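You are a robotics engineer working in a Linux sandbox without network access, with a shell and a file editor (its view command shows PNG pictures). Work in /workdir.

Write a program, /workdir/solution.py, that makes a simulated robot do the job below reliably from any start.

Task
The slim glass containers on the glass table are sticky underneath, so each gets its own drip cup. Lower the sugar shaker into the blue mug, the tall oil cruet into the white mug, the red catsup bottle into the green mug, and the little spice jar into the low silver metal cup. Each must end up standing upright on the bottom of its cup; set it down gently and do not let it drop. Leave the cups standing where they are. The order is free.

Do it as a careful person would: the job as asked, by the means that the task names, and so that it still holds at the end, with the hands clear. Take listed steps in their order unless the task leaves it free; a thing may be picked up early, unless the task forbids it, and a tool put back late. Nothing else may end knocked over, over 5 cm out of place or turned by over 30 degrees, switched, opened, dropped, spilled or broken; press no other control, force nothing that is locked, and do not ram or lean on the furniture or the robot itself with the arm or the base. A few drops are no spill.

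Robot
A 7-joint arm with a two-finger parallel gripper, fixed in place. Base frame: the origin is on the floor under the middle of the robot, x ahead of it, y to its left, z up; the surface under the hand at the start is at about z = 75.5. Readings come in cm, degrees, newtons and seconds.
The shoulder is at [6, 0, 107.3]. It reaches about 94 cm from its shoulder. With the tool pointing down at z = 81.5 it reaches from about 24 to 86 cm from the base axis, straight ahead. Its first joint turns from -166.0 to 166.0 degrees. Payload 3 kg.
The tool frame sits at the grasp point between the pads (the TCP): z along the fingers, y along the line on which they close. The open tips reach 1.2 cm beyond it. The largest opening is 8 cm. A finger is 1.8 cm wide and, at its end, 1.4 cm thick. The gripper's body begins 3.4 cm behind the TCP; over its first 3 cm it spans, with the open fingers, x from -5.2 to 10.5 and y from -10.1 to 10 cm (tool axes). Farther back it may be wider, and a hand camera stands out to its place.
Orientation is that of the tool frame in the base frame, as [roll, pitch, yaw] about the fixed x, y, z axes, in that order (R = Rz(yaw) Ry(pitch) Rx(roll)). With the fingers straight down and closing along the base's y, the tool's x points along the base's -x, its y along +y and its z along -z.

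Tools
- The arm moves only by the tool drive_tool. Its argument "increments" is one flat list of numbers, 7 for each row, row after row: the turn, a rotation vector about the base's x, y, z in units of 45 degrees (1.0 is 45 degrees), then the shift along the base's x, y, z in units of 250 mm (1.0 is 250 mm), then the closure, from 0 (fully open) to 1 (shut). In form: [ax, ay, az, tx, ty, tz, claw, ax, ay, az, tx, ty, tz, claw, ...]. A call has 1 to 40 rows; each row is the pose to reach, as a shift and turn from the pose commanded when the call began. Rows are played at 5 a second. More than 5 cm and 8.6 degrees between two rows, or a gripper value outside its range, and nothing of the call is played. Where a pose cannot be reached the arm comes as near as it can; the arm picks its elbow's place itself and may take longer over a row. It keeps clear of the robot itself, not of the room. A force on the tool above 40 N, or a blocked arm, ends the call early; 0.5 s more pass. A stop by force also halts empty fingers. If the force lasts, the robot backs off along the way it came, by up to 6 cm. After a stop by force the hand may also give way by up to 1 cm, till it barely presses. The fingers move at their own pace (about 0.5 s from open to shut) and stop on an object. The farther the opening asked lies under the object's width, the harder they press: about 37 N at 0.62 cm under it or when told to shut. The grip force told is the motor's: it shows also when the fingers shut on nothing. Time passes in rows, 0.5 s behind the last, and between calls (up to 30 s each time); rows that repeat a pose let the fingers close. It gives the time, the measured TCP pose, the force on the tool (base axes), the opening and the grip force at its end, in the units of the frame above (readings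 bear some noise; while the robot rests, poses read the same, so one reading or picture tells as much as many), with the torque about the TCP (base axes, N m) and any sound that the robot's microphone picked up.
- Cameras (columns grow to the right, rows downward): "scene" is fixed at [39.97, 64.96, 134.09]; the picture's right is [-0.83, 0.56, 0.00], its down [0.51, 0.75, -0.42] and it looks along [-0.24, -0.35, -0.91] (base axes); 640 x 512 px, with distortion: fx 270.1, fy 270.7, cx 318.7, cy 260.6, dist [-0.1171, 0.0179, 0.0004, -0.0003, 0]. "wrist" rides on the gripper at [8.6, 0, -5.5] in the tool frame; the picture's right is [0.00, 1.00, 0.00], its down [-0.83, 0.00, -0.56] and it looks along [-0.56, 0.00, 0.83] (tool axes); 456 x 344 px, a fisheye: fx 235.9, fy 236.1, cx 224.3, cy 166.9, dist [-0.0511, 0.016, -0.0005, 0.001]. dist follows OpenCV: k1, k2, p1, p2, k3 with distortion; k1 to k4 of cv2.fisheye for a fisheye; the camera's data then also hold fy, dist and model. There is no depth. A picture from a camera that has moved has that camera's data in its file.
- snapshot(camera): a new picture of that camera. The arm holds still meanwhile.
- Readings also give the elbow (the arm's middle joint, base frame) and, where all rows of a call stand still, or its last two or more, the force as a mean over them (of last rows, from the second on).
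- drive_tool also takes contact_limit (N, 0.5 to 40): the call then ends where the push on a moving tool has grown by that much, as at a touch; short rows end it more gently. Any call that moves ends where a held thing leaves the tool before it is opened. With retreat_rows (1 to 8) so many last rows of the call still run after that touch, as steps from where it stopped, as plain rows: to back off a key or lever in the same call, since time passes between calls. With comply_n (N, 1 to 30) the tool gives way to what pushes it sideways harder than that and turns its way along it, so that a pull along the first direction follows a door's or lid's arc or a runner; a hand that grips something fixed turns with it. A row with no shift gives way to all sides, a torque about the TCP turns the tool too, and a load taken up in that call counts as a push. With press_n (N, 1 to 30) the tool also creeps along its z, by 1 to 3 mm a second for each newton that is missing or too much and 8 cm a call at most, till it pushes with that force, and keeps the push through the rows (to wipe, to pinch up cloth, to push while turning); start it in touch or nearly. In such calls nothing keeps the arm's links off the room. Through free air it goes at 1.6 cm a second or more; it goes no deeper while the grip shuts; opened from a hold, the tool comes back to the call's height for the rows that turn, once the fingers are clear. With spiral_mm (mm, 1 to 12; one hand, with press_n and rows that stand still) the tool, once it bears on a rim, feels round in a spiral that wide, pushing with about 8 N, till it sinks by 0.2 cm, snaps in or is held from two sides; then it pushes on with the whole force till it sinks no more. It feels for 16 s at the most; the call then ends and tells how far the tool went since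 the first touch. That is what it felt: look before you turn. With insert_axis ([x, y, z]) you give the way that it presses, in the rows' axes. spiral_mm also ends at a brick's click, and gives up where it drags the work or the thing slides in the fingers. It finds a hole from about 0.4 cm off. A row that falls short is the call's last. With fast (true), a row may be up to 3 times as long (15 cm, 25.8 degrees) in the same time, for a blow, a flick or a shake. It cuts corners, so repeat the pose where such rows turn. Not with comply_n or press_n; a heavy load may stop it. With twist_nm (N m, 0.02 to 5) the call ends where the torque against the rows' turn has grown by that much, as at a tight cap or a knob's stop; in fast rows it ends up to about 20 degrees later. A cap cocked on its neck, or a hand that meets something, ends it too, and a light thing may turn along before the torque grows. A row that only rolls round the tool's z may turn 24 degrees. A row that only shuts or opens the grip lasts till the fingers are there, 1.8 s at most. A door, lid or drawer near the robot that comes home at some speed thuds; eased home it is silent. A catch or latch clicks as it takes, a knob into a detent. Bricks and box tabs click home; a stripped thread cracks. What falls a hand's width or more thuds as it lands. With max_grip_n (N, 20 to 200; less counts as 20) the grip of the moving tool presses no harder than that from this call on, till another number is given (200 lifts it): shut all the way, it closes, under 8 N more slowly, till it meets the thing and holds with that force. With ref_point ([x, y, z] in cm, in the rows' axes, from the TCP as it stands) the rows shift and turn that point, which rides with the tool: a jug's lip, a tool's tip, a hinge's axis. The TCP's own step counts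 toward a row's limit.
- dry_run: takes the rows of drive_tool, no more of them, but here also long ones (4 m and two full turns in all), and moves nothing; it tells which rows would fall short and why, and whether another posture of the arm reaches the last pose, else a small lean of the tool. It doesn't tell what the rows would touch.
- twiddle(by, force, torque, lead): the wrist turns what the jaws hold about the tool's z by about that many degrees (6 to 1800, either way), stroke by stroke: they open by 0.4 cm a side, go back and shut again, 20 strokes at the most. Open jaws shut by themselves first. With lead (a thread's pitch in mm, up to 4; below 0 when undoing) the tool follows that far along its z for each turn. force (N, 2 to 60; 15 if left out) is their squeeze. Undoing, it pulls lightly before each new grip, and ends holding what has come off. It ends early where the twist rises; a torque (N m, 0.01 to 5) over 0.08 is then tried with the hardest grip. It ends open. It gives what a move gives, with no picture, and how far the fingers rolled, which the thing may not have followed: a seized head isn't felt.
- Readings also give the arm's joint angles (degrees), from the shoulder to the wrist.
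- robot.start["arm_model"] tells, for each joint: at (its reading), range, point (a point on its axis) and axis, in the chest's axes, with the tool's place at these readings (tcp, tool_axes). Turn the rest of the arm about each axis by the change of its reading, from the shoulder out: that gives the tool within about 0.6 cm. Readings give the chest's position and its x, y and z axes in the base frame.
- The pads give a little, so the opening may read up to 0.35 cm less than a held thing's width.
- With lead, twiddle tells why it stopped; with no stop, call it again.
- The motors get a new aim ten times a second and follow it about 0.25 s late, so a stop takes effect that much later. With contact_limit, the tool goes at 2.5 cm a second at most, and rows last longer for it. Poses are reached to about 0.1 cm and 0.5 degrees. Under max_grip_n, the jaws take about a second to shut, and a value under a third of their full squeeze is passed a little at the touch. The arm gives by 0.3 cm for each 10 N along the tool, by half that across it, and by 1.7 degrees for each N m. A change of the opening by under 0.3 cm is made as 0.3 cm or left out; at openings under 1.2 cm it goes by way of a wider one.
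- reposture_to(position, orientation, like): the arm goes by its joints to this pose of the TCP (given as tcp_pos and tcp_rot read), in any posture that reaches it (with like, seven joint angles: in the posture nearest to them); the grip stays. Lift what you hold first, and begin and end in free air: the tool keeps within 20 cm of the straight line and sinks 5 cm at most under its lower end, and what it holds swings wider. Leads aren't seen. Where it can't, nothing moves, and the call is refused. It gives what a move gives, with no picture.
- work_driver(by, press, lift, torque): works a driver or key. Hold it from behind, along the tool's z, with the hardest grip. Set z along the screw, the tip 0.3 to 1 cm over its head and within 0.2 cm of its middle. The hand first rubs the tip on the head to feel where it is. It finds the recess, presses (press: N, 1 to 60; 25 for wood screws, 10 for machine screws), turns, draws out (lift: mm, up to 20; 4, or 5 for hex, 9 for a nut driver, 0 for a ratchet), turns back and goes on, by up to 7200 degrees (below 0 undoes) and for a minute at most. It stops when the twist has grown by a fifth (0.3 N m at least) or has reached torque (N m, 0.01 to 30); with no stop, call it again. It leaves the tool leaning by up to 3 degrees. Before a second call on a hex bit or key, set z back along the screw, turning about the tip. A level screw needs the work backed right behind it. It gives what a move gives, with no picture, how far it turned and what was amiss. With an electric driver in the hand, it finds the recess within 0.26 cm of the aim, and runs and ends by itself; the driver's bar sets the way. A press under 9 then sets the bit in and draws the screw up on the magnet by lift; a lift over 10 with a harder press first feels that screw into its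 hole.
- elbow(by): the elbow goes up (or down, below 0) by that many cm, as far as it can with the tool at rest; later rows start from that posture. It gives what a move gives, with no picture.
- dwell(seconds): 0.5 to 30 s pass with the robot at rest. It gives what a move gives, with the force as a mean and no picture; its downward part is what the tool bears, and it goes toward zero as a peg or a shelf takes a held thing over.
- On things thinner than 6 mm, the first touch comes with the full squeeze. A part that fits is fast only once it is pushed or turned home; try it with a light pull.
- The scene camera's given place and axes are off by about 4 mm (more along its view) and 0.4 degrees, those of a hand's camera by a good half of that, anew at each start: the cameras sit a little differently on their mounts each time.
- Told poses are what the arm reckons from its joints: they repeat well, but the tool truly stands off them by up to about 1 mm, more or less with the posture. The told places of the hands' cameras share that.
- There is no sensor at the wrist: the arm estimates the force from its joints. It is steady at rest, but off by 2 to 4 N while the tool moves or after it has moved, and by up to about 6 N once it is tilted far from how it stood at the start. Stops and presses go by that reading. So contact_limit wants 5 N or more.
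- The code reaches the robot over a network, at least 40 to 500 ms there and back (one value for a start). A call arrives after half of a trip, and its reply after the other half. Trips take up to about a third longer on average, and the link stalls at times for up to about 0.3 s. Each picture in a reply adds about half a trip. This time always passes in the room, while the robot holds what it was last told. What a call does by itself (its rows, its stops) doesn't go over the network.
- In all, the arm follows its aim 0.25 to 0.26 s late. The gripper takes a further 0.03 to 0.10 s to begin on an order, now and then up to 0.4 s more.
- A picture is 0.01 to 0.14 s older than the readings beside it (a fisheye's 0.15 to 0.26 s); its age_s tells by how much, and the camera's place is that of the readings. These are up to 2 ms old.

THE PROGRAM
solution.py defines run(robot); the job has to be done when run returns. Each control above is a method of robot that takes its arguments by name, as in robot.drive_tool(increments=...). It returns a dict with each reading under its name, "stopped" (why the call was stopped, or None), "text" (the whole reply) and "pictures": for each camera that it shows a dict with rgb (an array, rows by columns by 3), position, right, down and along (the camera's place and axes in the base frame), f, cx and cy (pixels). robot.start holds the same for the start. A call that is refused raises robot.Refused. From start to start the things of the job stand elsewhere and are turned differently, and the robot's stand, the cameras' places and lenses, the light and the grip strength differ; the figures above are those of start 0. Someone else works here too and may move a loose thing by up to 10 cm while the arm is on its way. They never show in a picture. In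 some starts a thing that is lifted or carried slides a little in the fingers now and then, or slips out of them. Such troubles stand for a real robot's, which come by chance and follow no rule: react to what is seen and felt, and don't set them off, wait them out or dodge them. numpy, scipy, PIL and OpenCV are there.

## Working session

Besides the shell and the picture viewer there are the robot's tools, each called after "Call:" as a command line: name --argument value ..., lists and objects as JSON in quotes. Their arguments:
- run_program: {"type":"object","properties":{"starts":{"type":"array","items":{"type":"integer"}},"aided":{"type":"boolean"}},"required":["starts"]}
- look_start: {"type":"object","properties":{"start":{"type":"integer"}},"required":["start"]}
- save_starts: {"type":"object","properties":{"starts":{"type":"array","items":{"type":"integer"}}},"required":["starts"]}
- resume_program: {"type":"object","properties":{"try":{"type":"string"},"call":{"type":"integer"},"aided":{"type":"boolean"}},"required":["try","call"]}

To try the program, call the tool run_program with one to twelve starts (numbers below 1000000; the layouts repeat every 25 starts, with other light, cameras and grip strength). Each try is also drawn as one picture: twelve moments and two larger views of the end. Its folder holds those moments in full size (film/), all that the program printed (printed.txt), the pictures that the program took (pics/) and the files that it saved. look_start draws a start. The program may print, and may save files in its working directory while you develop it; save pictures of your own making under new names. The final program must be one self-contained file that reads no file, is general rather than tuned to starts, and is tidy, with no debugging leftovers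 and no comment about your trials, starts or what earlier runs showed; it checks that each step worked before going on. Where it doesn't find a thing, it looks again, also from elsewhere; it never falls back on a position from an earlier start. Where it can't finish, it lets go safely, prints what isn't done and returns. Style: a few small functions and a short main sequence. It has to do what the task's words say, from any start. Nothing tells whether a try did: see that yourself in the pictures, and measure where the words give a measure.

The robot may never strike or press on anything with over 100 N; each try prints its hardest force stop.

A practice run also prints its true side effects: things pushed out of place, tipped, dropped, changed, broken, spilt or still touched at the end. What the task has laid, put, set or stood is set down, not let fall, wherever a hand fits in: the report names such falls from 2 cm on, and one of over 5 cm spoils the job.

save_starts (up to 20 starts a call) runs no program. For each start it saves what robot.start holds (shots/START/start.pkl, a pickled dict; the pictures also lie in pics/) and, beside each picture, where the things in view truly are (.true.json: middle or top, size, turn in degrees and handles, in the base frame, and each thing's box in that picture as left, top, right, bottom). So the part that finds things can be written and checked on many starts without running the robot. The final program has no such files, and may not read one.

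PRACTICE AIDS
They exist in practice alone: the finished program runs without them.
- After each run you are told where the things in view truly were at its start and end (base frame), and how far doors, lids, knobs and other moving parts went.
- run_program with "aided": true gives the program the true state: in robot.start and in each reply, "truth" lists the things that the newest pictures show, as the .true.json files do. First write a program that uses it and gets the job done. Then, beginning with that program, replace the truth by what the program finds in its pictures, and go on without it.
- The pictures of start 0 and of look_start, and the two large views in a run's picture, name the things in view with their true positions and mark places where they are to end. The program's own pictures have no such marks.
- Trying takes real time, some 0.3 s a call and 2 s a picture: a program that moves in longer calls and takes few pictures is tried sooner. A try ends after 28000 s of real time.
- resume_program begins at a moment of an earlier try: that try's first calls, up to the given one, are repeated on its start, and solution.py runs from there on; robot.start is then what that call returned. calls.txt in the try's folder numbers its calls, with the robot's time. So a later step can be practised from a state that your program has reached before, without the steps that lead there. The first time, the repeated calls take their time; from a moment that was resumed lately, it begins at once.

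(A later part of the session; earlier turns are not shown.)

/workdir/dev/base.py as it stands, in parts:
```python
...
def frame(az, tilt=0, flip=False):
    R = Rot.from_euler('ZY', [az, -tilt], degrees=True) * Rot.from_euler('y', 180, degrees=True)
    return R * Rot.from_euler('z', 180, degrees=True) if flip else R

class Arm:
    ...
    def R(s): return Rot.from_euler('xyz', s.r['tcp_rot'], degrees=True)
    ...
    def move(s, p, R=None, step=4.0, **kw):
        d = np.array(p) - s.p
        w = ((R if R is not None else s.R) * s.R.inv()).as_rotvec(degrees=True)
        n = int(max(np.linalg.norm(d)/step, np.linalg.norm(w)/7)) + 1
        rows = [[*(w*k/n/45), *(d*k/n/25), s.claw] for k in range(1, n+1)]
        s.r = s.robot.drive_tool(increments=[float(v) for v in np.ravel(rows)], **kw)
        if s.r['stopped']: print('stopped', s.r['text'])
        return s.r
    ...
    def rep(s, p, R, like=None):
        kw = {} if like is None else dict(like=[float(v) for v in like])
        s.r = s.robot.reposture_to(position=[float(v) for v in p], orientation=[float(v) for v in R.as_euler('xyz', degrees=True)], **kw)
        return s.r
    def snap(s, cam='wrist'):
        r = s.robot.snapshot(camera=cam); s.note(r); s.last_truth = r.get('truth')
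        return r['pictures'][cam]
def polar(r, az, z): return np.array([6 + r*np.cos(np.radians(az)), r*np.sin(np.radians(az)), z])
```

View /workdir/dev/o.png

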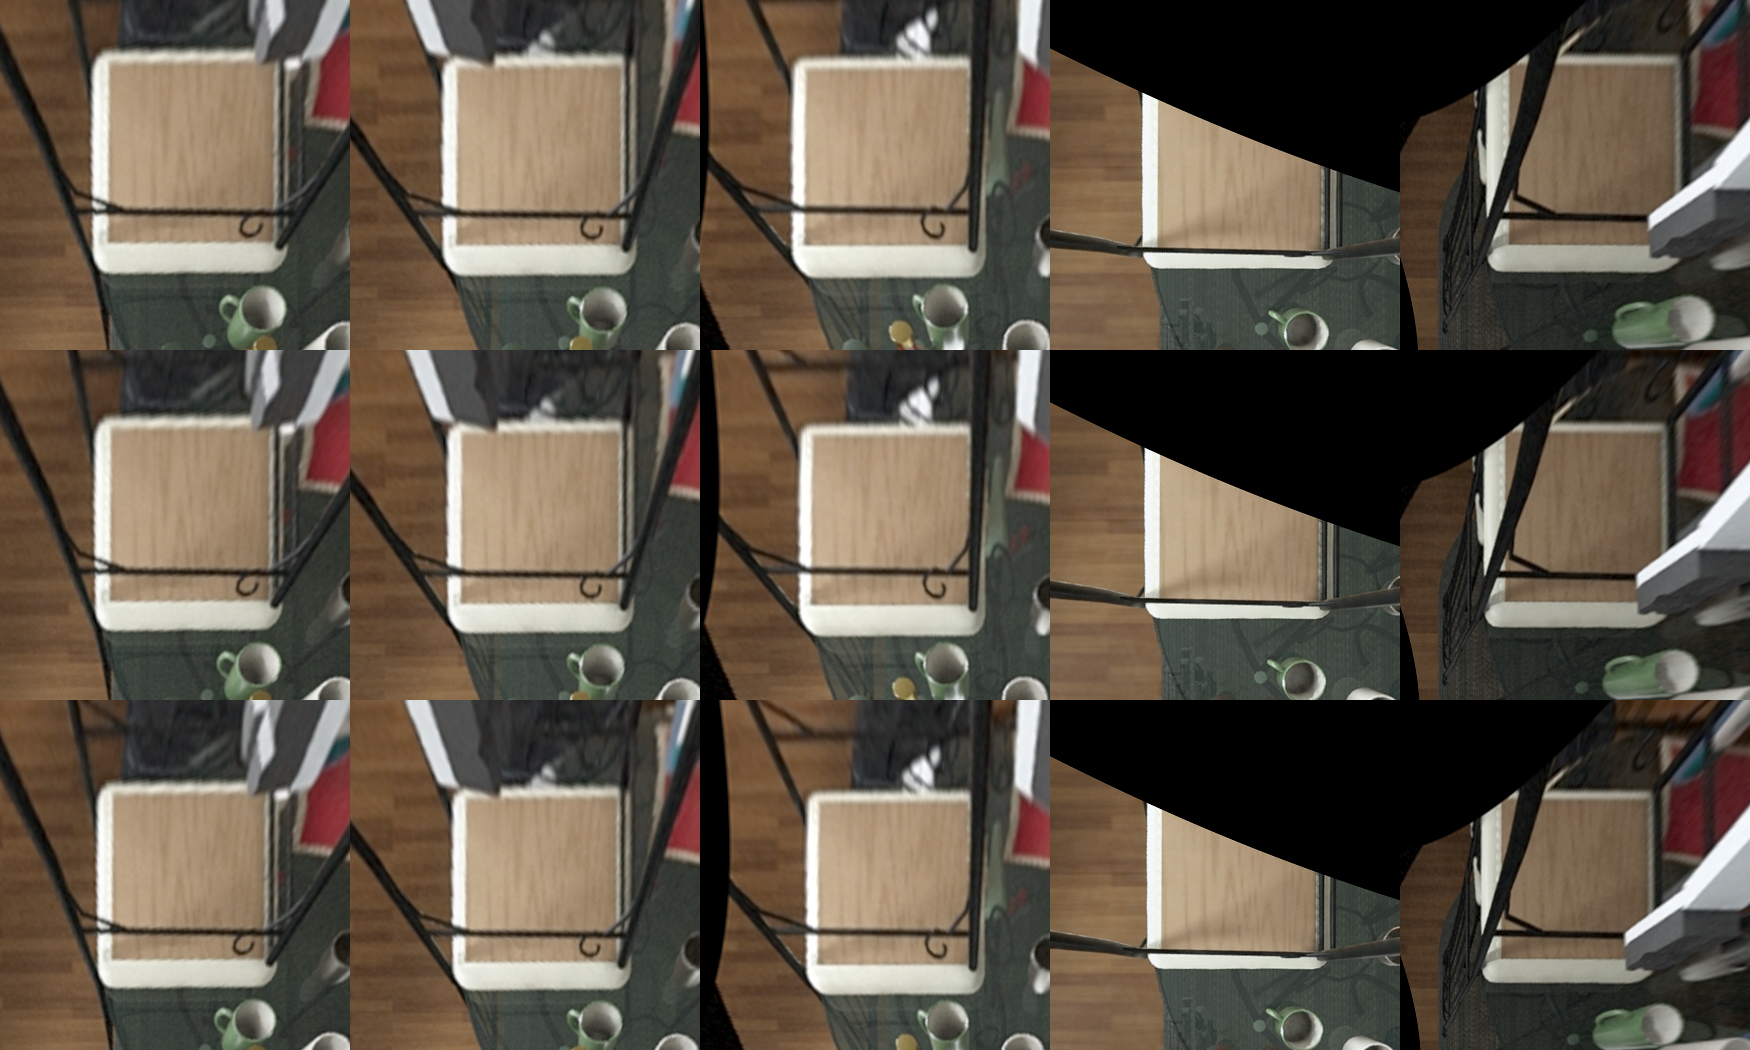

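```bash
cd /workdir; cat dev/base.py > solution.py; cat >> solution.py <<'E'
def run(robot):
    a = Arm(robot)
    a.move(a.p + [0, 0, 114 - a.p[2]])
    az0 = np.degrees(np.arctan2(a.p[1], a.p[0]-6))
    log = []
    azs = [0, 25, 50, 75, 100]
    if az0 > 50: azs = azs[::-1]
    for az in azs:
        a.rep(polar(38, az, 125), frame(az, 5), [az, -34.9, 0, 127, 0, 82.8, 0])
        p = a.snap(); log.append(dict(pic=p, q=a.q, p=a.p, R=a.R.as_matrix(), truth=a.last_truth))
        if az == azs[0] or az == azs[-1]:
            p = a.snap('scene'); log.append(dict(pic=p, q=a.q, p=a.p, R=a.R.as_matrix(), truth=a.last_truth))
    pickle.dump(dict(log=log, truth=list(a.truth.values())), open('survey.pkl', 'wb'))
E
```

```text
(no output)
```

Call:
run_program --starts '[0,1,2,3,4,5,6,7,8,9,10,11]' --aided true

```text
start 0: the program ran to its end; ended at 10 s after 13 calls; force stops 0; side effects: none; picture: runs/006_start0/film.png
truly, at the start (base frame, cm): sugar shaker middle [56.0, 30.2, 82.2], turned 116.0 degrees; spice jar middle [14.3, 49.7, 80.5], turned 22.0 degrees; grounds cup top [46.5, 73.9, 75.9], turned 72.0 degrees; oil cruet middle [38.3, 45.3, 86.5], turned -105.0 degrees; mug top [59.9, 70.4, 76.1], turned -93.0 degrees; catsup bottle middle [25.0, 48.0, 86.1], turned -180.0 degrees; mug top [45.1, 61.8, 76.1], turned -91.0 degrees; cruet stopper middle [38.3, 45.3, 100.8], turned -105.0 degrees; shaker cap middle [56.0, 30.2, 88.5], turned 116.0 degrees; mug middle [45.1, 60.2, 80.3], turned -91.0 degrees; mug middle [56.0, 44.0, 80.3], turned -175.0 degrees; tin cup middle [46.5, 73.9, 78.5], turned 72.0 degrees; mug middle [59.8, 68.8, 80.3], turned -93.0 degrees
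truly, at the end (base frame, cm): sugar shaker middle [56.0, 30.2, 82.2], turned 116.0 degrees; mug top [57.5, 44.1, 76.1], turned -175.0 degrees; spice jar middle [14.3, 49.7, 80.5], turned 22.0 degrees; grounds cup top [46.5, 73.9, 75.9], turned 72.0 degrees; oil cruet middle [38.3, 45.3, 86.5], turned -105.0 degrees; mug top [59.9, 70.4, 76.1], turned -93.0 degrees; catsup bottle middle [25.0, 48.0, 86.1], turned -180.0 degrees; mug top [45.1, 61.8, 76.1], turned -91.0 degrees

start 1: the program ran to its end; ended at 13 s after 13 calls; force stops 0; side effects: none; picture: runs/006_start1/film.png
truly, at the start (base frame, cm): sugar shaker middle [38.5, 8.3, 82.2], turned 43.0 degrees; spice jar middle [23.1, 56.4, 80.5], turned -21.0 degrees; grounds cup top [75.8, 56.0, 75.9], turned -156.0 degrees; oil cruet middle [28.0, 31.7, 86.5], turned 135.0 degrees; catsup bottle middle [26.9, 41.0, 86.1], turned 135.0 degrees; mug top [42.3, 43.8, 76.1], turned -38.0 degrees; shaker cap middle [38.5, 8.3, 88.5], turned 43.0 degrees; shopping list middle [53.0, -4.9, 75.6], its own corners [[60.4, -4.8, 75.5], [49.4, 1.5, 75.5], [45.6, -5.1, 75.5], [56.6, -11.4, 75.5]], 100% lying open; mug middle [53.8, 16.5, 80.3], turned 142.0 degrees; cruet stopper middle [28.0, 31.7, 100.8], turned 135.0 degrees; quilted mat middle [79.8, 7.7, 75.7], its own corners [[83.9, 33.8, 75.8], [55.3, 2.8, 75.7], [75.5, -17.3, 75.0], [104.2, 13.6, 75.7]], 100% lying open
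truly, at the end (base frame, cm): sugar shaker middle [38.5, 8.3, 82.2], turned 43.0 degrees; mug top [55.0, 15.6, 76.1], turned 142.0 degrees; spice jar middle [23.1, 56.4, 80.5], turned -21.0 degrees; grounds cup top [75.8, 56.0, 75.9], turned -156.0 degrees; oil cruet middle [28.0, 31.7, 86.5], turned 135.0 degrees; mug top [64.6, 37.2, 76.1], turned -119.0 degrees; catsup bottle middle [26.9, 41.0, 86.1], turned 135.0 degrees; mug top [42.3, 43.8, 76.1], turned -38.0 degrees; cruet stopper middle [28.0, 31.7, 100.8], turned 135.0 degrees

start 2: the program ran to its end; ended at 10 s after 13 calls; force stops 0; side effects: none; picture: runs/006_start2/film.png
truly, at the start (base frame, cm): sugar shaker middle [78.0, -4.6, 82.2], turned 40.0 degrees; mug top [75.8, 10.9, 76.1], turned 5.0 degrees; spice jar middle [39.6, 24.0, 80.5], turned 112.0 degrees; grounds cup top [67.0, 55.9, 75.9], turned -41.0 degrees; oil cruet middle [60.8, 4.7, 86.5], turned -43.0 degrees; mug top [81.9, 24.2, 76.1], turned 147.0 degrees; catsup bottle middle [45.0, 13.0, 86.1], turned -180.0 degrees; mug top [61.4, 20.7, 76.1], turned 112.0 degrees; cruet stopper middle [60.8, 4.7, 100.8], turned -43.0 degrees; shaker cap middle [78.0, -4.6, 88.5], turned 40.0 degrees
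truly, at the end (base frame, cm): sugar shaker middle [78.0, -4.6, 82.2], turned 40.0 degrees; spice jar middle [39.6, 24.0, 80.5], turned 112.0 degrees; grounds cup top [67.0, 55.9, 75.9], turned -41.0 degrees; oil cruet middle [60.8, 4.7, 86.5], turned -43.0 degrees; catsup bottle middle [45.0, 13.0, 86.1], turned -180.0 degrees; mug top [61.4, 20.7, 76.1], turned 112.0 degrees

start 3: the program ran to its end; ended at 13 s after 13 calls; force stops 0; side effects: none; picture: runs/006_start3/film.png
truly, at the start (base frame, cm): sugar shaker middle [45.8, 40.5, 82.2], turned 31.0 degrees; spice jar middle [14.4, 61.8, 80.5], turned 87.0 degrees; grounds cup top [56.9, 60.8, 75.9], turned -2.0 degrees; oil cruet middle [37.0, 46.0, 86.5], turned -163.0 degrees; mug top [35.6, 57.4, 76.1], turned 87.0 degrees; catsup bottle middle [20.0, 48.0, 86.1], turned 180.0 degrees; mug top [26.0, 65.0, 76.1], turned 180.0 degrees; cruet stopper middle [37.0, 46.0, 100.8], turned -163.0 degrees; shaker cap middle [45.8, 40.5, 88.5], turned 31.0 degrees; mug middle [58.9, 44.1, 80.3], turned 5.0 degrees; mug middle [35.7, 58.9, 80.3], turned 87.0 degrees
truly, at the end (base frame, cm): sugar shaker middle [45.8, 40.5, 82.2], turned 31.0 degrees; spice jar middle [14.4, 61.8, 80.5], turned 87.0 degrees; grounds cup top [56.9, 60.8, 75.9], turned -2.0 degrees; oil cruet middle [37.0, 46.0, 86.5], turned -163.0 degrees; mug top [35.6, 57.4, 76.1], turned 87.0 degrees; catsup bottle middle [20.0, 48.0, 86.1], turned 180.0 degrees; mug top [26.0, 65.0, 76.1], turned 180.0 degrees

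start 4: the program ran to its end; ended at 15 s after 13 calls; force stops 0; side effects: none; picture: runs/006_start4/film.png
truly, at the start (base frame, cm): sugar shaker middle [26.4, 31.5, 82.2], turned 41.0 degrees; mug top [54.7, 34.5, 76.1], turned -136.0 degrees; spice jar middle [23.2, 67.2, 80.5], turned -36.0 degrees; grounds cup top [60.8, 59.7, 75.9], turned -144.0 degrees; oil cruet middle [22.8, 46.7, 86.5], turned 93.0 degrees; mug top [51.6, 53.5, 76.1], turned -138.0 degrees; catsup bottle middle [26.9, 55.2, 86.1], turned 135.0 degrees; mug top [38.7, 62.9, 76.1], turned 130.0 degrees; cruet stopper middle [22.8, 46.7, 100.8], turned 93.0 degrees; shaker cap middle [26.4, 31.5, 88.5], turned 41.0 degrees; mug middle [37.8, 64.1, 80.3], turned 130.0 degrees; mug middle [50.5, 52.4, 80.3], turned -138.0 degrees; mug middle [53.6, 33.4, 80.3], turned -136.0 degrees
truly, at the end (base frame, cm): sugar shaker middle [26.4, 31.5, 82.2], turned 41.0 degrees; spice jar middle [23.2, 67.2, 80.5], turned -36.0 degrees; grounds cup top [60.8, 59.7, 75.9], turned -144.0 degrees; oil cruet middle [22.8, 46.7, 86.5], turned 93.0 degrees; mug top [51.6, 53.5, 76.1], turned -138.0 degrees; catsup bottle middle [26.9, 55.2, 86.1], turned 135.0 degrees; mug top [38.7, 62.9, 76.1], turned 130.0 degrees

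start 5: the program ran to its end; ended at 11 s after 13 calls; force stops 0; side effects: none; picture: runs/006_start5/film.png
truly, at the start (base frame, cm): sugar shaker middle [48.5, 43.5, 82.2], turned 127.0 degrees; mug top [51.9, 54.3, 76.1], turned 62.0 degrees; spice jar middle [7.1, 63.1, 80.5], turned 75.0 degrees; grounds cup top [41.8, 76.8, 75.9], turned -111.0 degrees; oil cruet middle [28.8, 43.3, 86.5], turned 75.0 degrees; mug top [38.7, 58.2, 76.1], turned -96.0 degrees; catsup bottle middle [20.0, 53.0, 86.1], turned 180.0 degrees; mug top [21.2, 63.4, 76.1], turned -11.0 degrees; cruet stopper middle [28.8, 43.3, 100.8], turned 75.0 degrees; shaker cap middle [48.5, 43.5, 88.5], turned 127.0 degrees; mug middle [38.6, 56.6, 80.3], turned -96.0 degrees; mug middle [22.8, 63.1, 80.3], turned -11.0 degrees; mug middle [52.7, 55.6, 80.3], turned 62.0 degrees
truly, at the end (base frame, cm): sugar shaker middle [48.5, 43.5, 82.2], turned 127.0 degrees; mug top [51.9, 54.3, 76.1], turned 62.0 degrees; spice jar middle [7.1, 63.1, 80.5], turned 75.0 degrees; grounds cup top [41.8, 76.8, 75.9], turned -111.0 degrees; oil cruet middle [28.8, 43.3, 86.5], turned 75.0 degrees; mug top [38.7, 58.2, 76.1], turned -96.0 degrees; catsup bottle middle [20.0, 53.0, 86.1], turned 180.0 degrees; mug top [21.2, 63.4, 76.1], turned -11.0 degrees

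start 6: the program ran to its end; ended at 14 s after 13 calls; force stops 0; side effects: none; picture: runs/006_start6/film.png
truly, at the start (base frame, cm): sugar shaker middle [30.7, 40.2, 82.2], turned -14.0 degrees; spice jar middle [16.8, 79.8, 80.5], turned -113.0 degrees; grounds cup top [54.7, 70.7, 75.9], turned 58.0 degrees; oil cruet middle [13.3, 49.8, 86.5], turned 161.0 degrees; mug top [25.0, 54.9, 76.1], turned 56.0 degrees; catsup bottle middle [12.7, 62.2, 86.1], turned 135.0 degrees; shaker cap middle [30.7, 40.2, 88.5], turned -14.0 degrees; cruet stopper middle [13.3, 49.8, 100.8], turned 161.0 degrees; mug middle [50.9, 47.7, 80.3], turned 105.0 degrees; shopping list middle [38.9, 16.3, 75.6], its own corners [[46.3, 16.4, 75.5], [35.3, 22.7, 75.5], [31.5, 16.2, 75.5], [42.5, 9.8, 75.5]], 100% lying open; mug middle [25.9, 56.2, 80.3], turned 56.0 degrees; mug middle [43.5, 61.4, 80.3], turned 33.0 degrees; quilted mat middle [65.6, 29.0, 75.7], its own corners [[69.8, 55.0, 75.8], [41.1, 24.0, 75.7], [61.4, 3.9, 75.0], [90.0, 34.8, 75.7]], 100% lying open
truly, at the end (base frame, cm): sugar shaker middle [30.7, 40.2, 82.2], turned -14.0 degrees; mug top [51.3, 46.2, 76.1], turned 105.0 degrees; spice jar middle [16.8, 79.8, 80.5], turned -113.0 degrees; grounds cup top [54.7, 70.7, 75.9], turned 58.0 degrees; oil cruet middle [13.3, 49.8, 86.5], turned 161.0 degrees; mug top [25.0, 54.9, 76.1], turned 56.0 degrees; catsup bottle middle [12.7, 62.2, 86.1], turned 135.0 degrees; mug top [42.1, 60.5, 76.1], turned 33.0 degrees; cruet stopper middle [13.3, 49.8, 100.8], turned 161.0 degrees

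start 7: the program ran to its end; ended at 15 s after 13 calls; force stops 0; side effects: none; picture: runs/006_start7/film.png
truly, at the start (base frame, cm): sugar shaker middle [39.4, 18.2, 82.2], turned -31.0 degrees; spice jar middle [54.3, 64.9, 80.5], turned 112.0 degrees; grounds cup top [89.9, 18.9, 75.9], turned 15.0 degrees; oil cruet middle [67.4, 34.3, 86.5], turned -171.0 degrees; mug top [57.2, 40.3, 76.1], turned -155.0 degrees; catsup bottle middle [53.0, 55.0, 86.1], turned 90.0 degrees; mug top [70.0, 49.0, 76.1], turned 90.0 degrees; shaker cap middle [39.4, 18.2, 88.5], turned -31.0 degrees; cruet stopper middle [67.4, 34.3, 100.8], turned -171.0 degrees; mug middle [55.8, 39.7, 80.3], turned -155.0 degrees; mug middle [63.5, 17.5, 80.3], turned 156.0 degrees; shopping list middle [39.0, 4.0, 75.6], its own corners [[44.3, -1.1, 75.5], [41.0, 11.1, 75.5], [33.7, 9.2, 75.5], [37.0, -3.1, 75.5]], 100% lying open; mug middle [70.0, 50.6, 80.3], turned 90.0 degrees
truly, at the end (base frame, cm): sugar shaker middle [39.4, 18.2, 82.2], turned -31.0 degrees; spice jar middle [54.3, 64.9, 80.5], turned 112.0 degrees; oil cruet middle [67.4, 34.3, 86.5], turned -171.0 degrees; mug top [57.2, 40.3, 76.1], turned -155.0 degrees; catsup bottle middle [53.0, 55.0, 86.1], turned 90.0 degrees; mug top [70.0, 49.0, 76.1], turned 90.0 degrees

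start 8: the program ran to its end; ended at 14 s after 13 calls; force stops 0; side effects: none; picture: runs/006_start8/film.png
truly, at the start (base frame, cm): sugar shaker middle [47.6, 15.2, 82.2], turned -15.0 degrees; mug top [55.1, 29.8, 76.1], turned -21.0 degrees; spice jar middle [23.3, 55.4, 80.5], turned 92.0 degrees; grounds cup top [74.6, 50.4, 75.9], turned 22.0 degrees; oil cruet middle [35.6, 21.4, 86.5], turned 178.0 degrees; mug top [39.9, 35.9, 76.1], turned -58.0 degrees; catsup bottle middle [26.9, 41.0, 86.1], turned 135.0 degrees; mug top [43.1, 48.8, 76.1], turned 135.0 degrees; shaker cap middle [47.6, 15.2, 88.5], turned -15.0 degrees; cruet stopper middle [35.6, 21.4, 100.8], turned 178.0 degrees; shopping list middle [53.0, -4.9, 75.6], its own corners [[60.4, -4.8, 75.5], [49.4, 1.5, 75.5], [45.6, -5.1, 75.5], [56.6, -11.4, 75.5]], 100% lying open; mug middle [56.5, 29.2, 80.3], turned -21.0 degrees; mug middle [40.7, 34.6, 80.3], turned -58.0 degrees; quilted mat middle [79.8, 7.7, 75.7], its own corners [[83.9, 33.8, 75.8], [55.3, 2.8, 75.7], [75.5, -17.3, 75.0], [104.2, 13.6, 75.7]], 100% lying open
truly, at the end (base frame, cm): sugar shaker middle [47.6, 15.2, 82.2], turned -15.0 degrees; mug top [55.1, 29.8, 76.1], turned -21.0 degrees; spice jar middle [23.3, 55.4, 80.5], turned 92.0 degrees; grounds cup top [74.6, 50.4, 75.9], turned 22.0 degrees; oil cruet middle [35.6, 21.4, 86.5], turned 178.0 degrees; mug top [39.9, 35.9, 76.1], turned -58.0 degrees; catsup bottle middle [26.9, 41.0, 86.1], turned 135.0 degrees; mug top [43.1, 48.8, 76.1], turned 135.0 degrees

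start 9: the program ran to its end; ended at 11 s after 13 calls; force stops 0; side effects: none; picture: runs/006_start9/film.png
truly, at the start (base frame, cm): sugar shaker middle [41.1, 39.2, 82.2], turned 120.0 degrees; mug top [57.6, 60.9, 76.1], turned -127.0 degrees; spice jar middle [13.8, 60.1, 80.5], turned 143.0 degrees; grounds cup top [46.3, 81.0, 75.9], turned -63.0 degrees; oil cruet middle [51.8, 38.7, 86.5], turned 20.0 degrees; mug top [38.4, 50.6, 76.1], turned 142.0 degrees; catsup bottle middle [20.0, 48.0, 86.1], turned -180.0 degrees; mug top [26.0, 65.0, 76.1], turned 180.0 degrees; shaker cap middle [41.1, 39.2, 88.5], turned 120.0 degrees; cruet stopper middle [51.8, 38.7, 100.8], turned 20.0 degrees; mug middle [37.2, 51.6, 80.3], turned 142.0 degrees; mug middle [24.4, 65.0, 80.3], turned 180.0 degrees
truly, at the end (base frame, cm): sugar shaker middle [41.1, 39.2, 82.2], turned 120.0 degrees; mug top [57.6, 60.9, 76.1], turned -127.0 degrees; spice jar middle [13.8, 60.1, 80.5], turned 143.0 degrees; grounds cup top [46.3, 81.0, 75.9], turned -63.0 degrees; oil cruet middle [51.8, 38.7, 86.5], turned 20.0 degrees; mug top [38.4, 50.6, 76.1], turned 142.0 degrees; catsup bottle middle [20.0, 48.0, 86.1], turned -180.0 degrees; mug top [26.0, 65.0, 76.1], turned 180.0 degrees

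start 10: the program crashed; ended at 1 s after 2 calls; force stops 0; side effects: none; picture: runs/006_start10/film.png
truly, at the start (base frame, cm): sugar shaker middle [27.4, 33.5, 82.2], turned 147.0 degrees; spice jar middle [3.6, 46.7, 80.5], turned 40.0 degrees; grounds cup top [40.5, 71.3, 75.9], turned 22.0 degrees; oil cruet middle [16.5, 34.0, 86.5], turned -3.0 degrees; mug top [33.9, 48.2, 76.1], turned -130.0 degrees; catsup bottle middle [15.0, 43.0, 86.1], turned 180.0 degrees; mug top [19.4, 54.7, 76.1], turned 151.0 degrees; cruet stopper middle [16.5, 34.0, 100.8], turned -3.0 degrees; mug middle [18.1, 55.5, 80.3], turned 151.0 degrees
truly, at the end (base frame, cm): sugar shaker middle [27.4, 33.5, 82.2], turned 147.0 degrees; spice jar middle [3.6, 46.7, 80.5], turned 40.0 degrees; grounds cup top [40.5, 71.3, 75.9], turned 22.0 degrees; oil cruet middle [16.5, 34.0, 86.5], turned -3.0 degrees; mug top [33.9, 48.2, 76.1], turned -130.0 degrees; catsup bottle middle [15.0, 43.0, 86.1], turned 180.0 degrees; mug top [19.4, 54.7, 76.1], turned 151.0 degrees; cruet stopper middle [16.5, 34.0, 100.8], turned -3.0 degrees
Traceback (most recent call last):
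  File "solution.py", line 49, in run
    a.rep(polar(38, az, 125), frame(az, 5), [az, -34.9, 0, 127, 0, 82.8, 0])
    ~~~~~^^^^^^^^^^^^^^^^^^^^^^^^^^^^^^^^^^^^^^^^^^^^^^^^^^^^^^^^^^^^^^^^^^^
  File "solution.py", line 35, in rep
    s.r = s.robot.reposture_to(position=[float(v) for v in p], orientation=[float(v) for v in R.as_euler('xyz', degrees=True)], **kw)
          ~~~~~~~~~~~~~~~~~~~~^^^^^^^^^^^^^^^^^^^^^^^^^^^^^^^^^^^^^^^^^^^^^^^^^^^^^^^^^^^^^^^^^^^^^^^^^^^^^^^^^^^^^^^^^^^^^^^^^^^^^^^
Refused: it found no way there; nothing moved

start 11: the program ran to its end; ended at 12 s after 13 calls; force stops 0; side effects: none; picture: runs/006_start11/film.png
truly, at the start (base frame, cm): sugar shaker middle [31.7, 40.2, 82.2], turned 2.0 degrees; mug top [67.5, 21.4, 76.1], turned 43.0 degrees; spice jar middle [45.1, 68.9, 80.5], turned 4.0 degrees; grounds cup top [87.6, 20.8, 75.9], turned -168.0 degrees; oil cruet middle [39.9, 22.7, 86.5], turned -57.0 degrees; mug top [52.6, 40.2, 76.1], turned 71.0 degrees; catsup bottle middle [48.0, 60.0, 86.1], turned 90.0 degrees; mug top [65.0, 54.0, 76.1], turned 90.0 degrees; cruet stopper middle [39.9, 22.7, 100.8], turned -57.0 degrees; shaker cap middle [31.7, 40.2, 88.5], turned 2.0 degrees; mug middle [53.1, 41.7, 80.3], turned 71.0 degrees; mug middle [65.0, 55.6, 80.3], turned 90.0 degrees
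truly, at the end (base frame, cm): sugar shaker middle [31.7, 40.2, 82.2], turned 2.0 degrees; mug top [67.5, 21.4, 76.1], turned 43.0 degrees; spice jar middle [45.1, 68.9, 80.5], turned 4.0 degrees; grounds cup top [87.6, 20.8, 75.9], turned -168.0 degrees; oil cruet middle [39.9, 22.7, 86.5], turned -57.0 degrees; mug top [52.6, 40.2, 76.1], turned 71.0 degrees; catsup bottle middle [48.0, 60.0, 86.1], turned 90.0 degrees; mug top [65.0, 54.0, 76.1], turned 90.0 degrees; cruet stopper middle [39.9, 22.7, 100.8], turned -57.0 degrees
```

```bash
cd /workdir; python3 - <<'E'
s=open('solution.py').read()
s=s.replace("""        a.rep(polar(38, az, 125), frame(az, 5), [az, -34.9, 0, 127, 0, 82.8, 0])
""","""        try:
            a.rep(polar(38, az, 125), frame(az, 5), [az, -34.9, 0, 127, 0, 82.8, 0])
        except robot.Refused as e:
            print('refused', az, e, a.q)
            a.move(polar(38, az0, 125)); a.move(polar(38, az, 125), frame(az, 5)); print(a.q)
""")
open('solution.py','w').write(s)
E
```

```text
(no output)
```

Call:
run_program --starts '[10,12,13,14,15,16,17,18,19,20,21,22]' --aided true

```text
start 10: the program ran to its end; ended at 14 s after 15 calls; force stops 0; side effects: none; picture: runs/007_start10/film.png
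truly, at the start (base frame, cm): sugar shaker middle [27.4, 33.5, 82.2], turned 147.0 degrees; spice jar middle [3.6, 46.7, 80.5], turned 40.0 degrees; grounds cup top [40.5, 71.3, 75.9], turned 22.0 degrees; oil cruet middle [16.5, 34.0, 86.5], turned -3.0 degrees; mug top [33.9, 48.2, 76.1], turned -130.0 degrees; catsup bottle middle [15.0, 43.0, 86.1], turned 180.0 degrees; mug top [19.4, 54.7, 76.1], turned 151.0 degrees; cruet stopper middle [16.5, 34.0, 100.8], turned -3.0 degrees; mug middle [18.1, 55.5, 80.3], turned 151.0 degrees
truly, at the end (base frame, cm): sugar shaker middle [27.4, 33.5, 82.2], turned 147.0 degrees; mug top [48.2, 48.2, 76.1], turned 84.0 degrees; spice jar middle [3.6, 46.7, 80.5], turned 40.0 degrees; grounds cup top [40.5, 71.3, 75.9], turned 22.0 degrees; oil cruet middle [16.5, 34.0, 86.5], turned -3.0 degrees; mug top [33.9, 48.2, 76.1], turned -130.0 degrees; catsup bottle middle [15.0, 43.0, 86.1], turned 180.0 degrees; mug top [19.4, 54.7, 76.1], turned 151.0 degrees
refused 100 it found no way there; nothing moved [ 81.7 -11.3  28.7 119.3   5.8  70.8 108.1]
[ 98.  -33.    5.5 125.7   1.5  84.   38.7]

start 12: the program ran to its end; ended at 14 s after 13 calls; force stops 0; side effects: none; picture: runs/007_start12/film.png
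truly, at the start (base frame, cm): sugar shaker middle [33.5, 13.0, 82.2], turned -4.0 degrees; spice jar middle [63.4, 61.2, 80.5], turned -60.0 degrees; grounds cup top [95.9, 7.8, 75.9], turned -10.0 degrees; oil cruet middle [45.8, 35.5, 86.5], turned -93.0 degrees; mug top [62.8, 31.9, 76.1], turned 116.0 degrees; catsup bottle middle [53.0, 45.0, 86.1], turned 90.0 degrees; mug top [76.7, 22.6, 76.1], turned -5.0 degrees; cruet stopper middle [45.8, 35.5, 100.8], turned -93.0 degrees; shaker cap middle [33.5, 13.0, 88.5], turned -4.0 degrees
truly, at the end (base frame, cm): sugar shaker middle [33.5, 13.0, 82.2], turned -4.0 degrees; mug top [51.1, 10.4, 76.1], turned 79.0 degrees; spice jar middle [63.4, 61.2, 80.5], turned -60.0 degrees; grounds cup top [95.9, 7.8, 75.9], turned -10.0 degrees; oil cruet middle [45.8, 35.5, 86.5], turned -93.0 degrees; mug top [62.8, 31.9, 76.1], turned 116.0 degrees; catsup bottle middle [53.0, 45.0, 86.1], turned 90.0 degrees; mug top [76.7, 22.6, 76.1], turned -5.0 degrees; shaker cap middle [33.5, 13.0, 88.5], turned -4.0 degrees; cruet stopper middle [45.8, 35.5, 100.8], turned -93.0 degrees

start 13: the program ran to its end; ended at 16 s after 13 calls; force stops 0; side effects: none; picture: runs/007_start13/film.png
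truly, at the start (base frame, cm): sugar shaker middle [37.8, 27.3, 82.2], turned 77.0 degrees; mug top [54.2, 50.6, 76.1], turned 100.0 degrees; spice jar middle [12.7, 41.9, 80.5], turned -94.0 degrees; grounds cup top [43.7, 60.5, 75.9], turned -1.0 degrees; oil cruet middle [33.8, 37.5, 86.5], turned 100.0 degrees; mug top [41.8, 49.2, 76.1], turned -91.0 degrees; catsup bottle middle [20.0, 43.0, 86.1], turned 180.0 degrees; mug top [21.9, 56.7, 76.1], turned -7.0 degrees; cruet stopper middle [33.8, 37.5, 100.8], turned 100.0 degrees; mug middle [23.5, 56.5, 80.3], turned -7.0 degrees; shaker cap middle [37.8, 27.3, 88.5], turned 77.0 degrees
truly, at the end (base frame, cm): sugar shaker middle [37.8, 27.3, 82.2], turned 77.0 degrees; mug top [54.2, 50.6, 76.1], turned 100.0 degrees; spice jar middle [12.7, 41.9, 80.5], turned -94.0 degrees; grounds cup top [43.7, 60.5, 75.9], turned -1.0 degrees; oil cruet middle [33.8, 37.5, 86.5], turned 100.0 degrees; mug top [41.8, 49.2, 76.1], turned -91.0 degrees; catsup bottle middle [20.0, 43.0, 86.1], turned 180.0 degrees; mug top [21.9, 56.7, 76.1], turned -7.0 degrees

start 14: the program ran to its end; ended at 12 s after 13 calls; force stops 0; side effects: none; picture: runs/007_start14/film.png
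truly, at the start (base frame, cm): sugar shaker middle [34.2, 35.5, 82.2], turned 36.0 degrees; mug top [62.6, 53.2, 76.1], turned -54.0 degrees; spice jar middle [18.0, 63.2, 80.5], turned 166.0 degrees; grounds cup top [54.0, 73.1, 75.9], turned -47.0 degrees; oil cruet middle [37.3, 47.2, 86.5], turned -111.0 degrees; mug top [43.9, 57.4, 76.1], turned 110.0 degrees; catsup bottle middle [25.0, 48.0, 86.1], turned 180.0 degrees; mug top [31.0, 65.0, 76.1], turned 180.0 degrees; cruet stopper middle [37.3, 47.2, 100.8], turned -111.0 degrees; shaker cap middle [34.2, 35.5, 88.5], turned 36.0 degrees; mug middle [43.4, 58.8, 80.3], turned 110.0 degrees; mug middle [29.5, 65.0, 80.3], turned 180.0 degrees; mug middle [63.5, 51.9, 80.3], turned -54.0 degrees
truly, at the end (base frame, cm): sugar shaker middle [34.2, 35.5, 82.2], turned 36.0 degrees; mug top [62.6, 53.2, 76.1], turned -54.0 degrees; spice jar middle [18.0, 63.2, 80.5], turned 166.0 degrees; grounds cup top [54.0, 73.1, 75.9], turned -47.0 degrees; oil cruet middle [37.3, 47.2, 86.5], turned -111.0 degrees; mug top [43.9, 57.4, 76.1], turned 110.0 degrees; catsup bottle middle [25.0, 48.0, 86.1], turned 180.0 degrees; mug top [31.0, 65.0, 76.1], turned 180.0 degrees

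start 15: the program ran to its end; ended at 10 s after 13 calls; force stops 0; side effects: none; picture: runs/007_start15/film.png
truly, at the start (base frame, cm): sugar shaker middle [51.7, 18.3, 82.2], turned 94.0 degrees; spice jar middle [19.2, 50.1, 80.5], turned -100.0 degrees; grounds cup top [77.8, 49.1, 75.9], turned 133.0 degrees; oil cruet middle [26.2, 29.8, 86.5], turned -159.0 degrees; mug top [51.5, 33.6, 76.1], turned -25.0 degrees; catsup bottle middle [26.9, 41.0, 86.1], turned 135.0 degrees; mug top [35.4, 48.1, 76.1], turned 45.0 degrees; cruet stopper middle [26.2, 29.8, 100.8], turned -159.0 degrees; mug middle [36.4, 49.2, 80.3], turned 45.0 degrees; mug middle [39.8, 26.7, 80.3], turned 67.0 degrees; shaker cap middle [51.7, 18.3, 88.5], turned 94.0 degrees; mug middle [53.0, 32.9, 80.3], turned -25.0 degrees
truly, at the end (base frame, cm): sugar shaker middle [51.7, 18.3, 82.2], turned 94.0 degrees; spice jar middle [19.2, 50.1, 80.5], turned -100.0 degrees; grounds cup top [77.8, 49.1, 75.9], turned 133.0 degrees; oil cruet middle [26.2, 29.8, 86.5], turned -159.0 degrees; catsup bottle middle [26.9, 41.0, 86.1], turned 135.0 degrees; mug top [35.4, 48.1, 76.1], turned 45.0 degrees; shaker cap middle [51.7, 18.3, 88.5], turned 94.0 degrees; cruet stopper middle [26.2, 29.8, 100.8], turned -159.0 degrees

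start 16: the program ran to its end; ended at 9 s after 13 calls; force stops 0; side effects: none; picture: runs/007_start16/film.png
truly, at the start (base frame, cm): sugar shaker middle [43.2, 27.6, 82.2], turned 149.0 degrees; spice jar middle [11.9, 39.6, 80.5], turned -173.0 degrees; grounds cup top [48.1, 71.2, 75.9], turned -49.0 degrees; oil cruet middle [39.6, 36.5, 86.5], turned -66.0 degrees; mug top [34.4, 54.9, 76.1], turned 9.0 degrees; catsup bottle middle [20.0, 43.0, 86.1], turned 180.0 degrees; mug top [23.0, 54.7, 76.1], turned -153.0 degrees; cruet stopper middle [39.6, 36.5, 100.8], turned -66.0 degrees; shaker cap middle [43.2, 27.6, 88.5], turned 149.0 degrees
truly, at the end (base frame, cm): sugar shaker middle [43.2, 27.6, 82.2], turned 149.0 degrees; mug top [53.6, 51.1, 76.1], turned 133.0 degrees; spice jar middle [11.9, 39.6, 80.5], turned -173.0 degrees; grounds cup top [48.1, 71.2, 75.9], turned -49.0 degrees; oil cruet middle [39.6, 36.5, 86.5], turned -66.0 degrees; mug top [34.4, 54.9, 76.1], turned 9.0 degrees; catsup bottle middle [20.0, 43.0, 86.1], turned 180.0 degrees; mug top [23.0, 54.7, 76.1], turned -153.0 degrees

start 17: the program ran to its end; ended at 9 s after 13 calls; force stops 0; side effects: none; picture: runs/007_start17/film.png
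truly, at the start (base frame, cm): sugar shaker middle [58.5, 40.3, 82.2], turned 83.0 degrees; mug top [59.6, 65.3, 76.1], turned -174.0 degrees; spice jar middle [6.9, 65.8, 80.5], turned 145.0 degrees; grounds cup top [42.5, 77.4, 75.9], turned 71.0 degrees; oil cruet middle [30.9, 48.8, 86.5], turned -3.0 degrees; mug top [39.0, 58.0, 76.1], turned 179.0 degrees; catsup bottle middle [20.0, 53.0, 86.1], turned -180.0 degrees; mug top [22.8, 63.8, 76.1], turned 84.0 degrees; shaker cap middle [58.5, 40.3, 88.5], turned 83.0 degrees; cruet stopper middle [30.9, 48.8, 100.8], turned -3.0 degrees
truly, at the end (base frame, cm): sugar shaker middle [58.5, 40.3, 82.2], turned 83.0 degrees; spice jar middle [6.9, 65.8, 80.5], turned 145.0 degrees; grounds cup top [42.5, 77.4, 75.9], turned 71.0 degrees; oil cruet middle [30.9, 48.8, 86.5], turned -3.0 degrees; catsup bottle middle [20.0, 53.0, 86.1], turned -180.0 degrees; mug top [22.8, 63.8, 76.1], turned 84.0 degrees; cruet stopper middle [30.9, 48.8, 100.8], turned -3.0 degrees

start 18: the program ran to its end; ended at 12 s after 13 calls; force stops 0; side effects: none; picture: runs/007_start18/film.png
truly, at the start (base frame, cm): sugar shaker middle [45.8, 14.6, 82.2], turned 93.0 degrees; spice jar middle [34.2, 68.5, 80.5], turned 123.0 degrees; grounds cup top [77.9, 49.7, 75.9], turned -44.0 degrees; oil cruet middle [37.9, 35.6, 86.5], turned -109.0 degrees; catsup bottle middle [33.9, 48.1, 86.1], turned 135.0 degrees; cruet stopper middle [37.9, 35.6, 100.8], turned -109.0 degrees; mug middle [48.5, 41.2, 80.3], turned -143.0 degrees; shaker cap middle [45.8, 14.6, 88.5], turned 93.0 degrees; mug middle [55.7, 23.1, 80.3], turned -101.0 degrees; mug middle [49.1, 57.0, 80.3], turned 135.0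 degrees; tin cup middle [77.9, 49.7, 78.5], turned -44.0 degrees
truly, at the end (base frame, cm): sugar shaker middle [45.8, 14.6, 82.2], turned 93.0 degrees; mug top [56.0, 24.6, 76.1], turned -101.0 degrees; spice jar middle [34.2, 68.5, 80.5], turned 123.0 degrees; grounds cup top [77.9, 49.7, 75.9], turned -44.0 degrees; oil cruet middle [37.9, 35.6, 86.5], turned -109.0 degrees; mug top [49.8, 42.1, 76.1], turned -143.0 degrees; catsup bottle middle [33.9, 48.1, 86.1], turned 135.0 degrees

start 19: the program ran to its end; ended at 13 s after 13 calls; force stops 0; side effects: none; picture: runs/007_start19/film.png
truly, at the start (base frame, cm): sugar shaker middle [43.8, 9.4, 82.2], turned 74.0 degrees; spice jar middle [26.7, 69.1, 80.5], turned 113.0 degrees; grounds cup top [75.8, 47.5, 75.9], turned 118.0 degrees; oil cruet middle [31.5, 38.0, 86.5], turned -80.0 degrees; catsup bottle middle [26.9, 48.1, 86.1], turned 135.0 degrees; cruet stopper middle [31.5, 38.0, 100.8], turned -80.0 degrees; shaker cap middle [43.8, 9.4, 88.5], turned 74.0 degrees; mug middle [52.3, 45.9, 80.3], turned 38.0 degrees; mug middle [58.8, 35.6, 80.3], turned -42.0 degrees; mug middle [35.5, 53.4, 80.3], turned 135.0 degrees; shopping list middle [53.0, 2.1, 75.6], its own corners [[60.4, 2.2, 75.5], [49.4, 8.6, 75.5], [45.6, 2.0, 75.5], [56.6, -4.3, 75.5]], 100% lying open
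truly, at the end (base frame, cm): sugar shaker middle [43.8, 9.4, 82.2], turned 74.0 degrees; spice jar middle [26.7, 69.1, 80.5], turned 113.0 degrees; grounds cup top [75.8, 47.5, 75.9], turned 118.0 degrees; oil cruet middle [31.5, 38.0, 86.5], turned -80.0 degrees; mug top [57.7, 36.6, 76.1], turned -42.0 degrees; catsup bottle middle [26.9, 48.1, 86.1], turned 135.0 degrees; cruet stopper middle [31.5, 38.0, 100.8], turned -80.0 degrees

start 20: the program ran to its end; ended at 13 s after 13 calls; force stops 0; side effects: none; picture: runs/007_start20/film.png
truly, at the start (base frame, cm): sugar shaker middle [42.6, 36.7, 82.2], turned 104.0 degrees; mug top [56.0, 73.0, 76.1], turned -93.0 degrees; spice jar middle [6.3, 57.6, 80.5], turned 32.0 degrees; grounds cup top [44.5, 78.7, 75.9], turned -133.0 degrees; oil cruet middle [19.1, 43.4, 86.5], turned 26.0 degrees; mug top [49.8, 50.4, 76.1], turned -166.0 degrees; catsup bottle middle [15.0, 53.0, 86.1], turned 180.0 degrees; mug top [37.3, 64.4, 76.1], turned 179.0 degrees; cruet stopper middle [19.1, 43.4, 100.8], turned 26.0 degrees; shaker cap middle [42.6, 36.7, 88.5], turned 104.0 degrees; mug middle [35.8, 64.4, 80.3], turned 179.0 degrees; mug middle [48.3, 50.0, 80.3], turned -166.0 degrees; tin cup middle [44.5, 78.7, 78.5], turned -133.0 degrees
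truly, at the end (base frame, cm): sugar shaker middle [42.6, 36.7, 82.2], turned 104.0 degrees; mug top [56.0, 73.0, 76.1], turned -93.0 degrees; spice jar middle [6.3, 57.6, 80.5], turned 32.0 degrees; grounds cup top [44.5, 78.7, 75.9], turned -133.0 degrees; oil cruet middle [19.1, 43.4, 86.5], turned 26.0 degrees; mug top [49.8, 50.4, 76.1], turned -166.0 degrees; catsup bottle middle [15.0, 53.0, 86.1], turned 180.0 degrees; mug top [37.3, 64.4, 76.1], turned 179.0 degrees

start 21: the program ran to its end; ended at 10 s after 13 calls; force stops 0; side effects: none; picture: runs/007_start21/film.png
truly, at the start (base frame, cm): sugar shaker middle [46.4, 21.5, 82.2], turned 4.0 degrees; spice jar middle [49.7, 68.2, 80.5], turned -153.0 degrees; grounds cup top [84.0, 21.5, 75.9], turned -151.0 degrees; oil cruet middle [51.0, 51.1, 86.5], turned -107.0 degrees; mug top [47.8, 34.2, 76.1], turned -176.0 degrees; catsup bottle middle [48.0, 60.0, 86.1], turned 90.0 degrees; shaker cap middle [46.4, 21.5, 88.5], turned 4.0 degrees; mug middle [46.3, 34.1, 80.3], turned -176.0 degrees; cruet stopper middle [51.0, 51.1, 100.8], turned -107.0 degrees; mug middle [68.7, 21.9, 80.3], turned -73.0 degrees; mug middle [67.7, 38.0, 80.3], turned 151.0 degrees; shopping list middle [34.0, 9.0, 75.6], its own corners [[39.3, 3.8, 75.5], [36.0, 16.1, 75.5], [28.7, 14.2, 75.5], [32.0, 1.9, 75.5]], 100% lying open; quilted mat middle [61.9, -0.9, 75.7], its own corners [[83.3, 14.6, 75.8], [41.1, 12.9, 75.7], [41.2, -15.7, 75.0], [83.3, -14.1, 75.7]], 100% lying open
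truly, at the end (base frame, cm): sugar shaker middle [46.4, 21.5, 82.2], turned 4.0 degrees; spice jar middle [49.7, 68.2, 80.5], turned -153.0 degrees; grounds cup top [84.0, 21.5, 75.9], turned -151.0 degrees; oil cruet middle [51.0, 51.1, 86.5], turned -107.0 degrees; catsup bottle middle [48.0, 60.0, 86.1], turned 90.0 degrees; mug top [69.1, 37.2, 76.1], turned 151.0 degrees

start 22: the program ran to its end; ended at 13 s after 13 calls; force stops 0; side effects: none; picture: runs/007_start22/film.png
truly, at the start (base frame, cm): sugar shaker middle [44.2, 30.8, 82.2], turned 33.0 degrees; mug top [52.5, 54.4, 76.1], turned -2.0 degrees; spice jar middle [13.0, 59.4, 80.5], turned 137.0 degrees; grounds cup top [44.6, 75.3, 75.9], turned -172.0 degrees; oil cruet middle [56.0, 38.3, 86.5], turned -5.0 degrees; mug top [37.7, 49.7, 76.1], turned 80.0 degrees; catsup bottle middle [20.0, 48.0, 86.1], turned -180.0 degrees; mug top [26.0, 65.0, 76.1], turned 180.0 degrees; mug middle [24.4, 65.0, 80.3], turned 180.0 degrees; mug middle [38.0, 51.2, 80.3], turned 80.0 degrees; shaker cap middle [44.2, 30.8, 88.5], turned 33.0 degrees; cruet stopper middle [56.0, 38.3, 100.8], turned -5.0 degrees; mug middle [54.1, 54.3, 80.3], turned -2.0 degrees
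truly, at the end (base frame, cm): sugar shaker middle [44.2, 30.8, 82.2], turned 33.0 degrees; mug top [52.5, 54.4, 76.1], turned -2.0 degrees; spice jar middle [13.0, 59.4, 80.5], turned 137.0 degrees; grounds cup top [44.6, 75.3, 75.9], turned -172.0 degrees; oil cruet middle [56.0, 38.3, 86.5], turned -5.0 degrees; mug top [37.7, 49.7, 76.1], turned 80.0 degrees; catsup bottle middle [20.0, 48.0, 86.1], turned -180.0 degrees; mug top [26.0, 65.0, 76.1], turned 180.0 degrees
```

Call:
run_program --starts '[23,24]' --aided true

```text
start 23: the program ran to its end; ended at 14 s after 13 calls; force stops 0; side effects: none; picture: runs/008_start23/film.png
truly, at the start (base frame, cm): sugar shaker middle [32.8, 28.4, 82.2], turned 51.0 degrees; spice jar middle [21.6, 67.9, 80.5], turned 75.0 degrees; grounds cup top [60.7, 64.0, 75.9], turned -29.0 degrees; oil cruet middle [22.3, 38.6, 86.5], turned -174.0 degrees; mug top [33.7, 47.5, 76.1], turned -143.0 degrees; catsup bottle middle [19.8, 55.2, 86.1], turned 135.0 degrees; mug top [54.7, 54.8, 76.1], turned 134.0 degrees; cruet stopper middle [22.3, 38.6, 100.8], turned -174.0 degrees; shaker cap middle [32.8, 28.4, 88.5], turned 51.0 degrees; mug middle [32.4, 46.6, 80.3], turned -143.0 degrees; mug middle [53.6, 55.9, 80.3], turned 134.0 degrees; mug middle [59.9, 42.9, 80.3], turned 37.0 degrees
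truly, at the end (base frame, cm): sugar shaker middle [32.8, 28.4, 82.2], turned 51.0 degrees; mug top [58.6, 41.9, 76.1], turned 37.0 degrees; spice jar middle [21.6, 67.9, 80.5], turned 75.0 degrees; oil cruet middle [22.3, 38.6, 86.5], turned -174.0 degrees; mug top [33.7, 47.5, 76.1], turned -143.0 degrees; catsup bottle middle [19.8, 55.2, 86.1], turned 135.0 degrees; mug top [54.7, 54.8, 76.1], turned 134.0 degrees

start 24: the program ran to its end; ended at 13 s after 13 calls; force stops 0; side effects: none; picture: runs/008_start24/film.png
truly, at the start (base frame, cm): sugar shaker middle [13.9, 34.9, 82.2], turned 91.0 degrees; mug top [32.2, 37.6, 76.1], turned 147.0 degrees; spice jar middle [9.3, 86.2, 80.5], turned 58.0 degrees; oil cruet middle [19.2, 50.4, 86.5], turned -63.0 degrees; mug top [51.2, 45.4, 76.1], turned 173.0 degrees; catsup bottle middle [12.7, 62.2, 86.1], turned 135.0 degrees; mug top [41.4, 56.9, 76.1], turned 51.0 degrees; shaker cap middle [13.9, 34.9, 88.5], turned 91.0 degrees; cruet stopper middle [19.2, 50.4, 100.8], turned -63.0 degrees
truly, at the end (base frame, cm): sugar shaker middle [13.9, 34.9, 82.2], turned 91.0 degrees; mug top [32.2, 37.6, 76.1], turned 147.0 degrees; spice jar middle [9.3, 86.2, 80.5], turned 58.0 degrees; grounds cup top [60.0, 66.8, 75.9], turned -1.0 degrees; oil cruet middle [19.2, 50.4, 86.5], turned -63.0 degrees; mug top [51.2, 45.4, 76.1], turned 173.0 degrees; catsup bottle middle [12.7, 62.2, 86.1], turned 135.0 degrees; mug top [41.4, 56.9, 76.1], turned 51.0 degrees
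```

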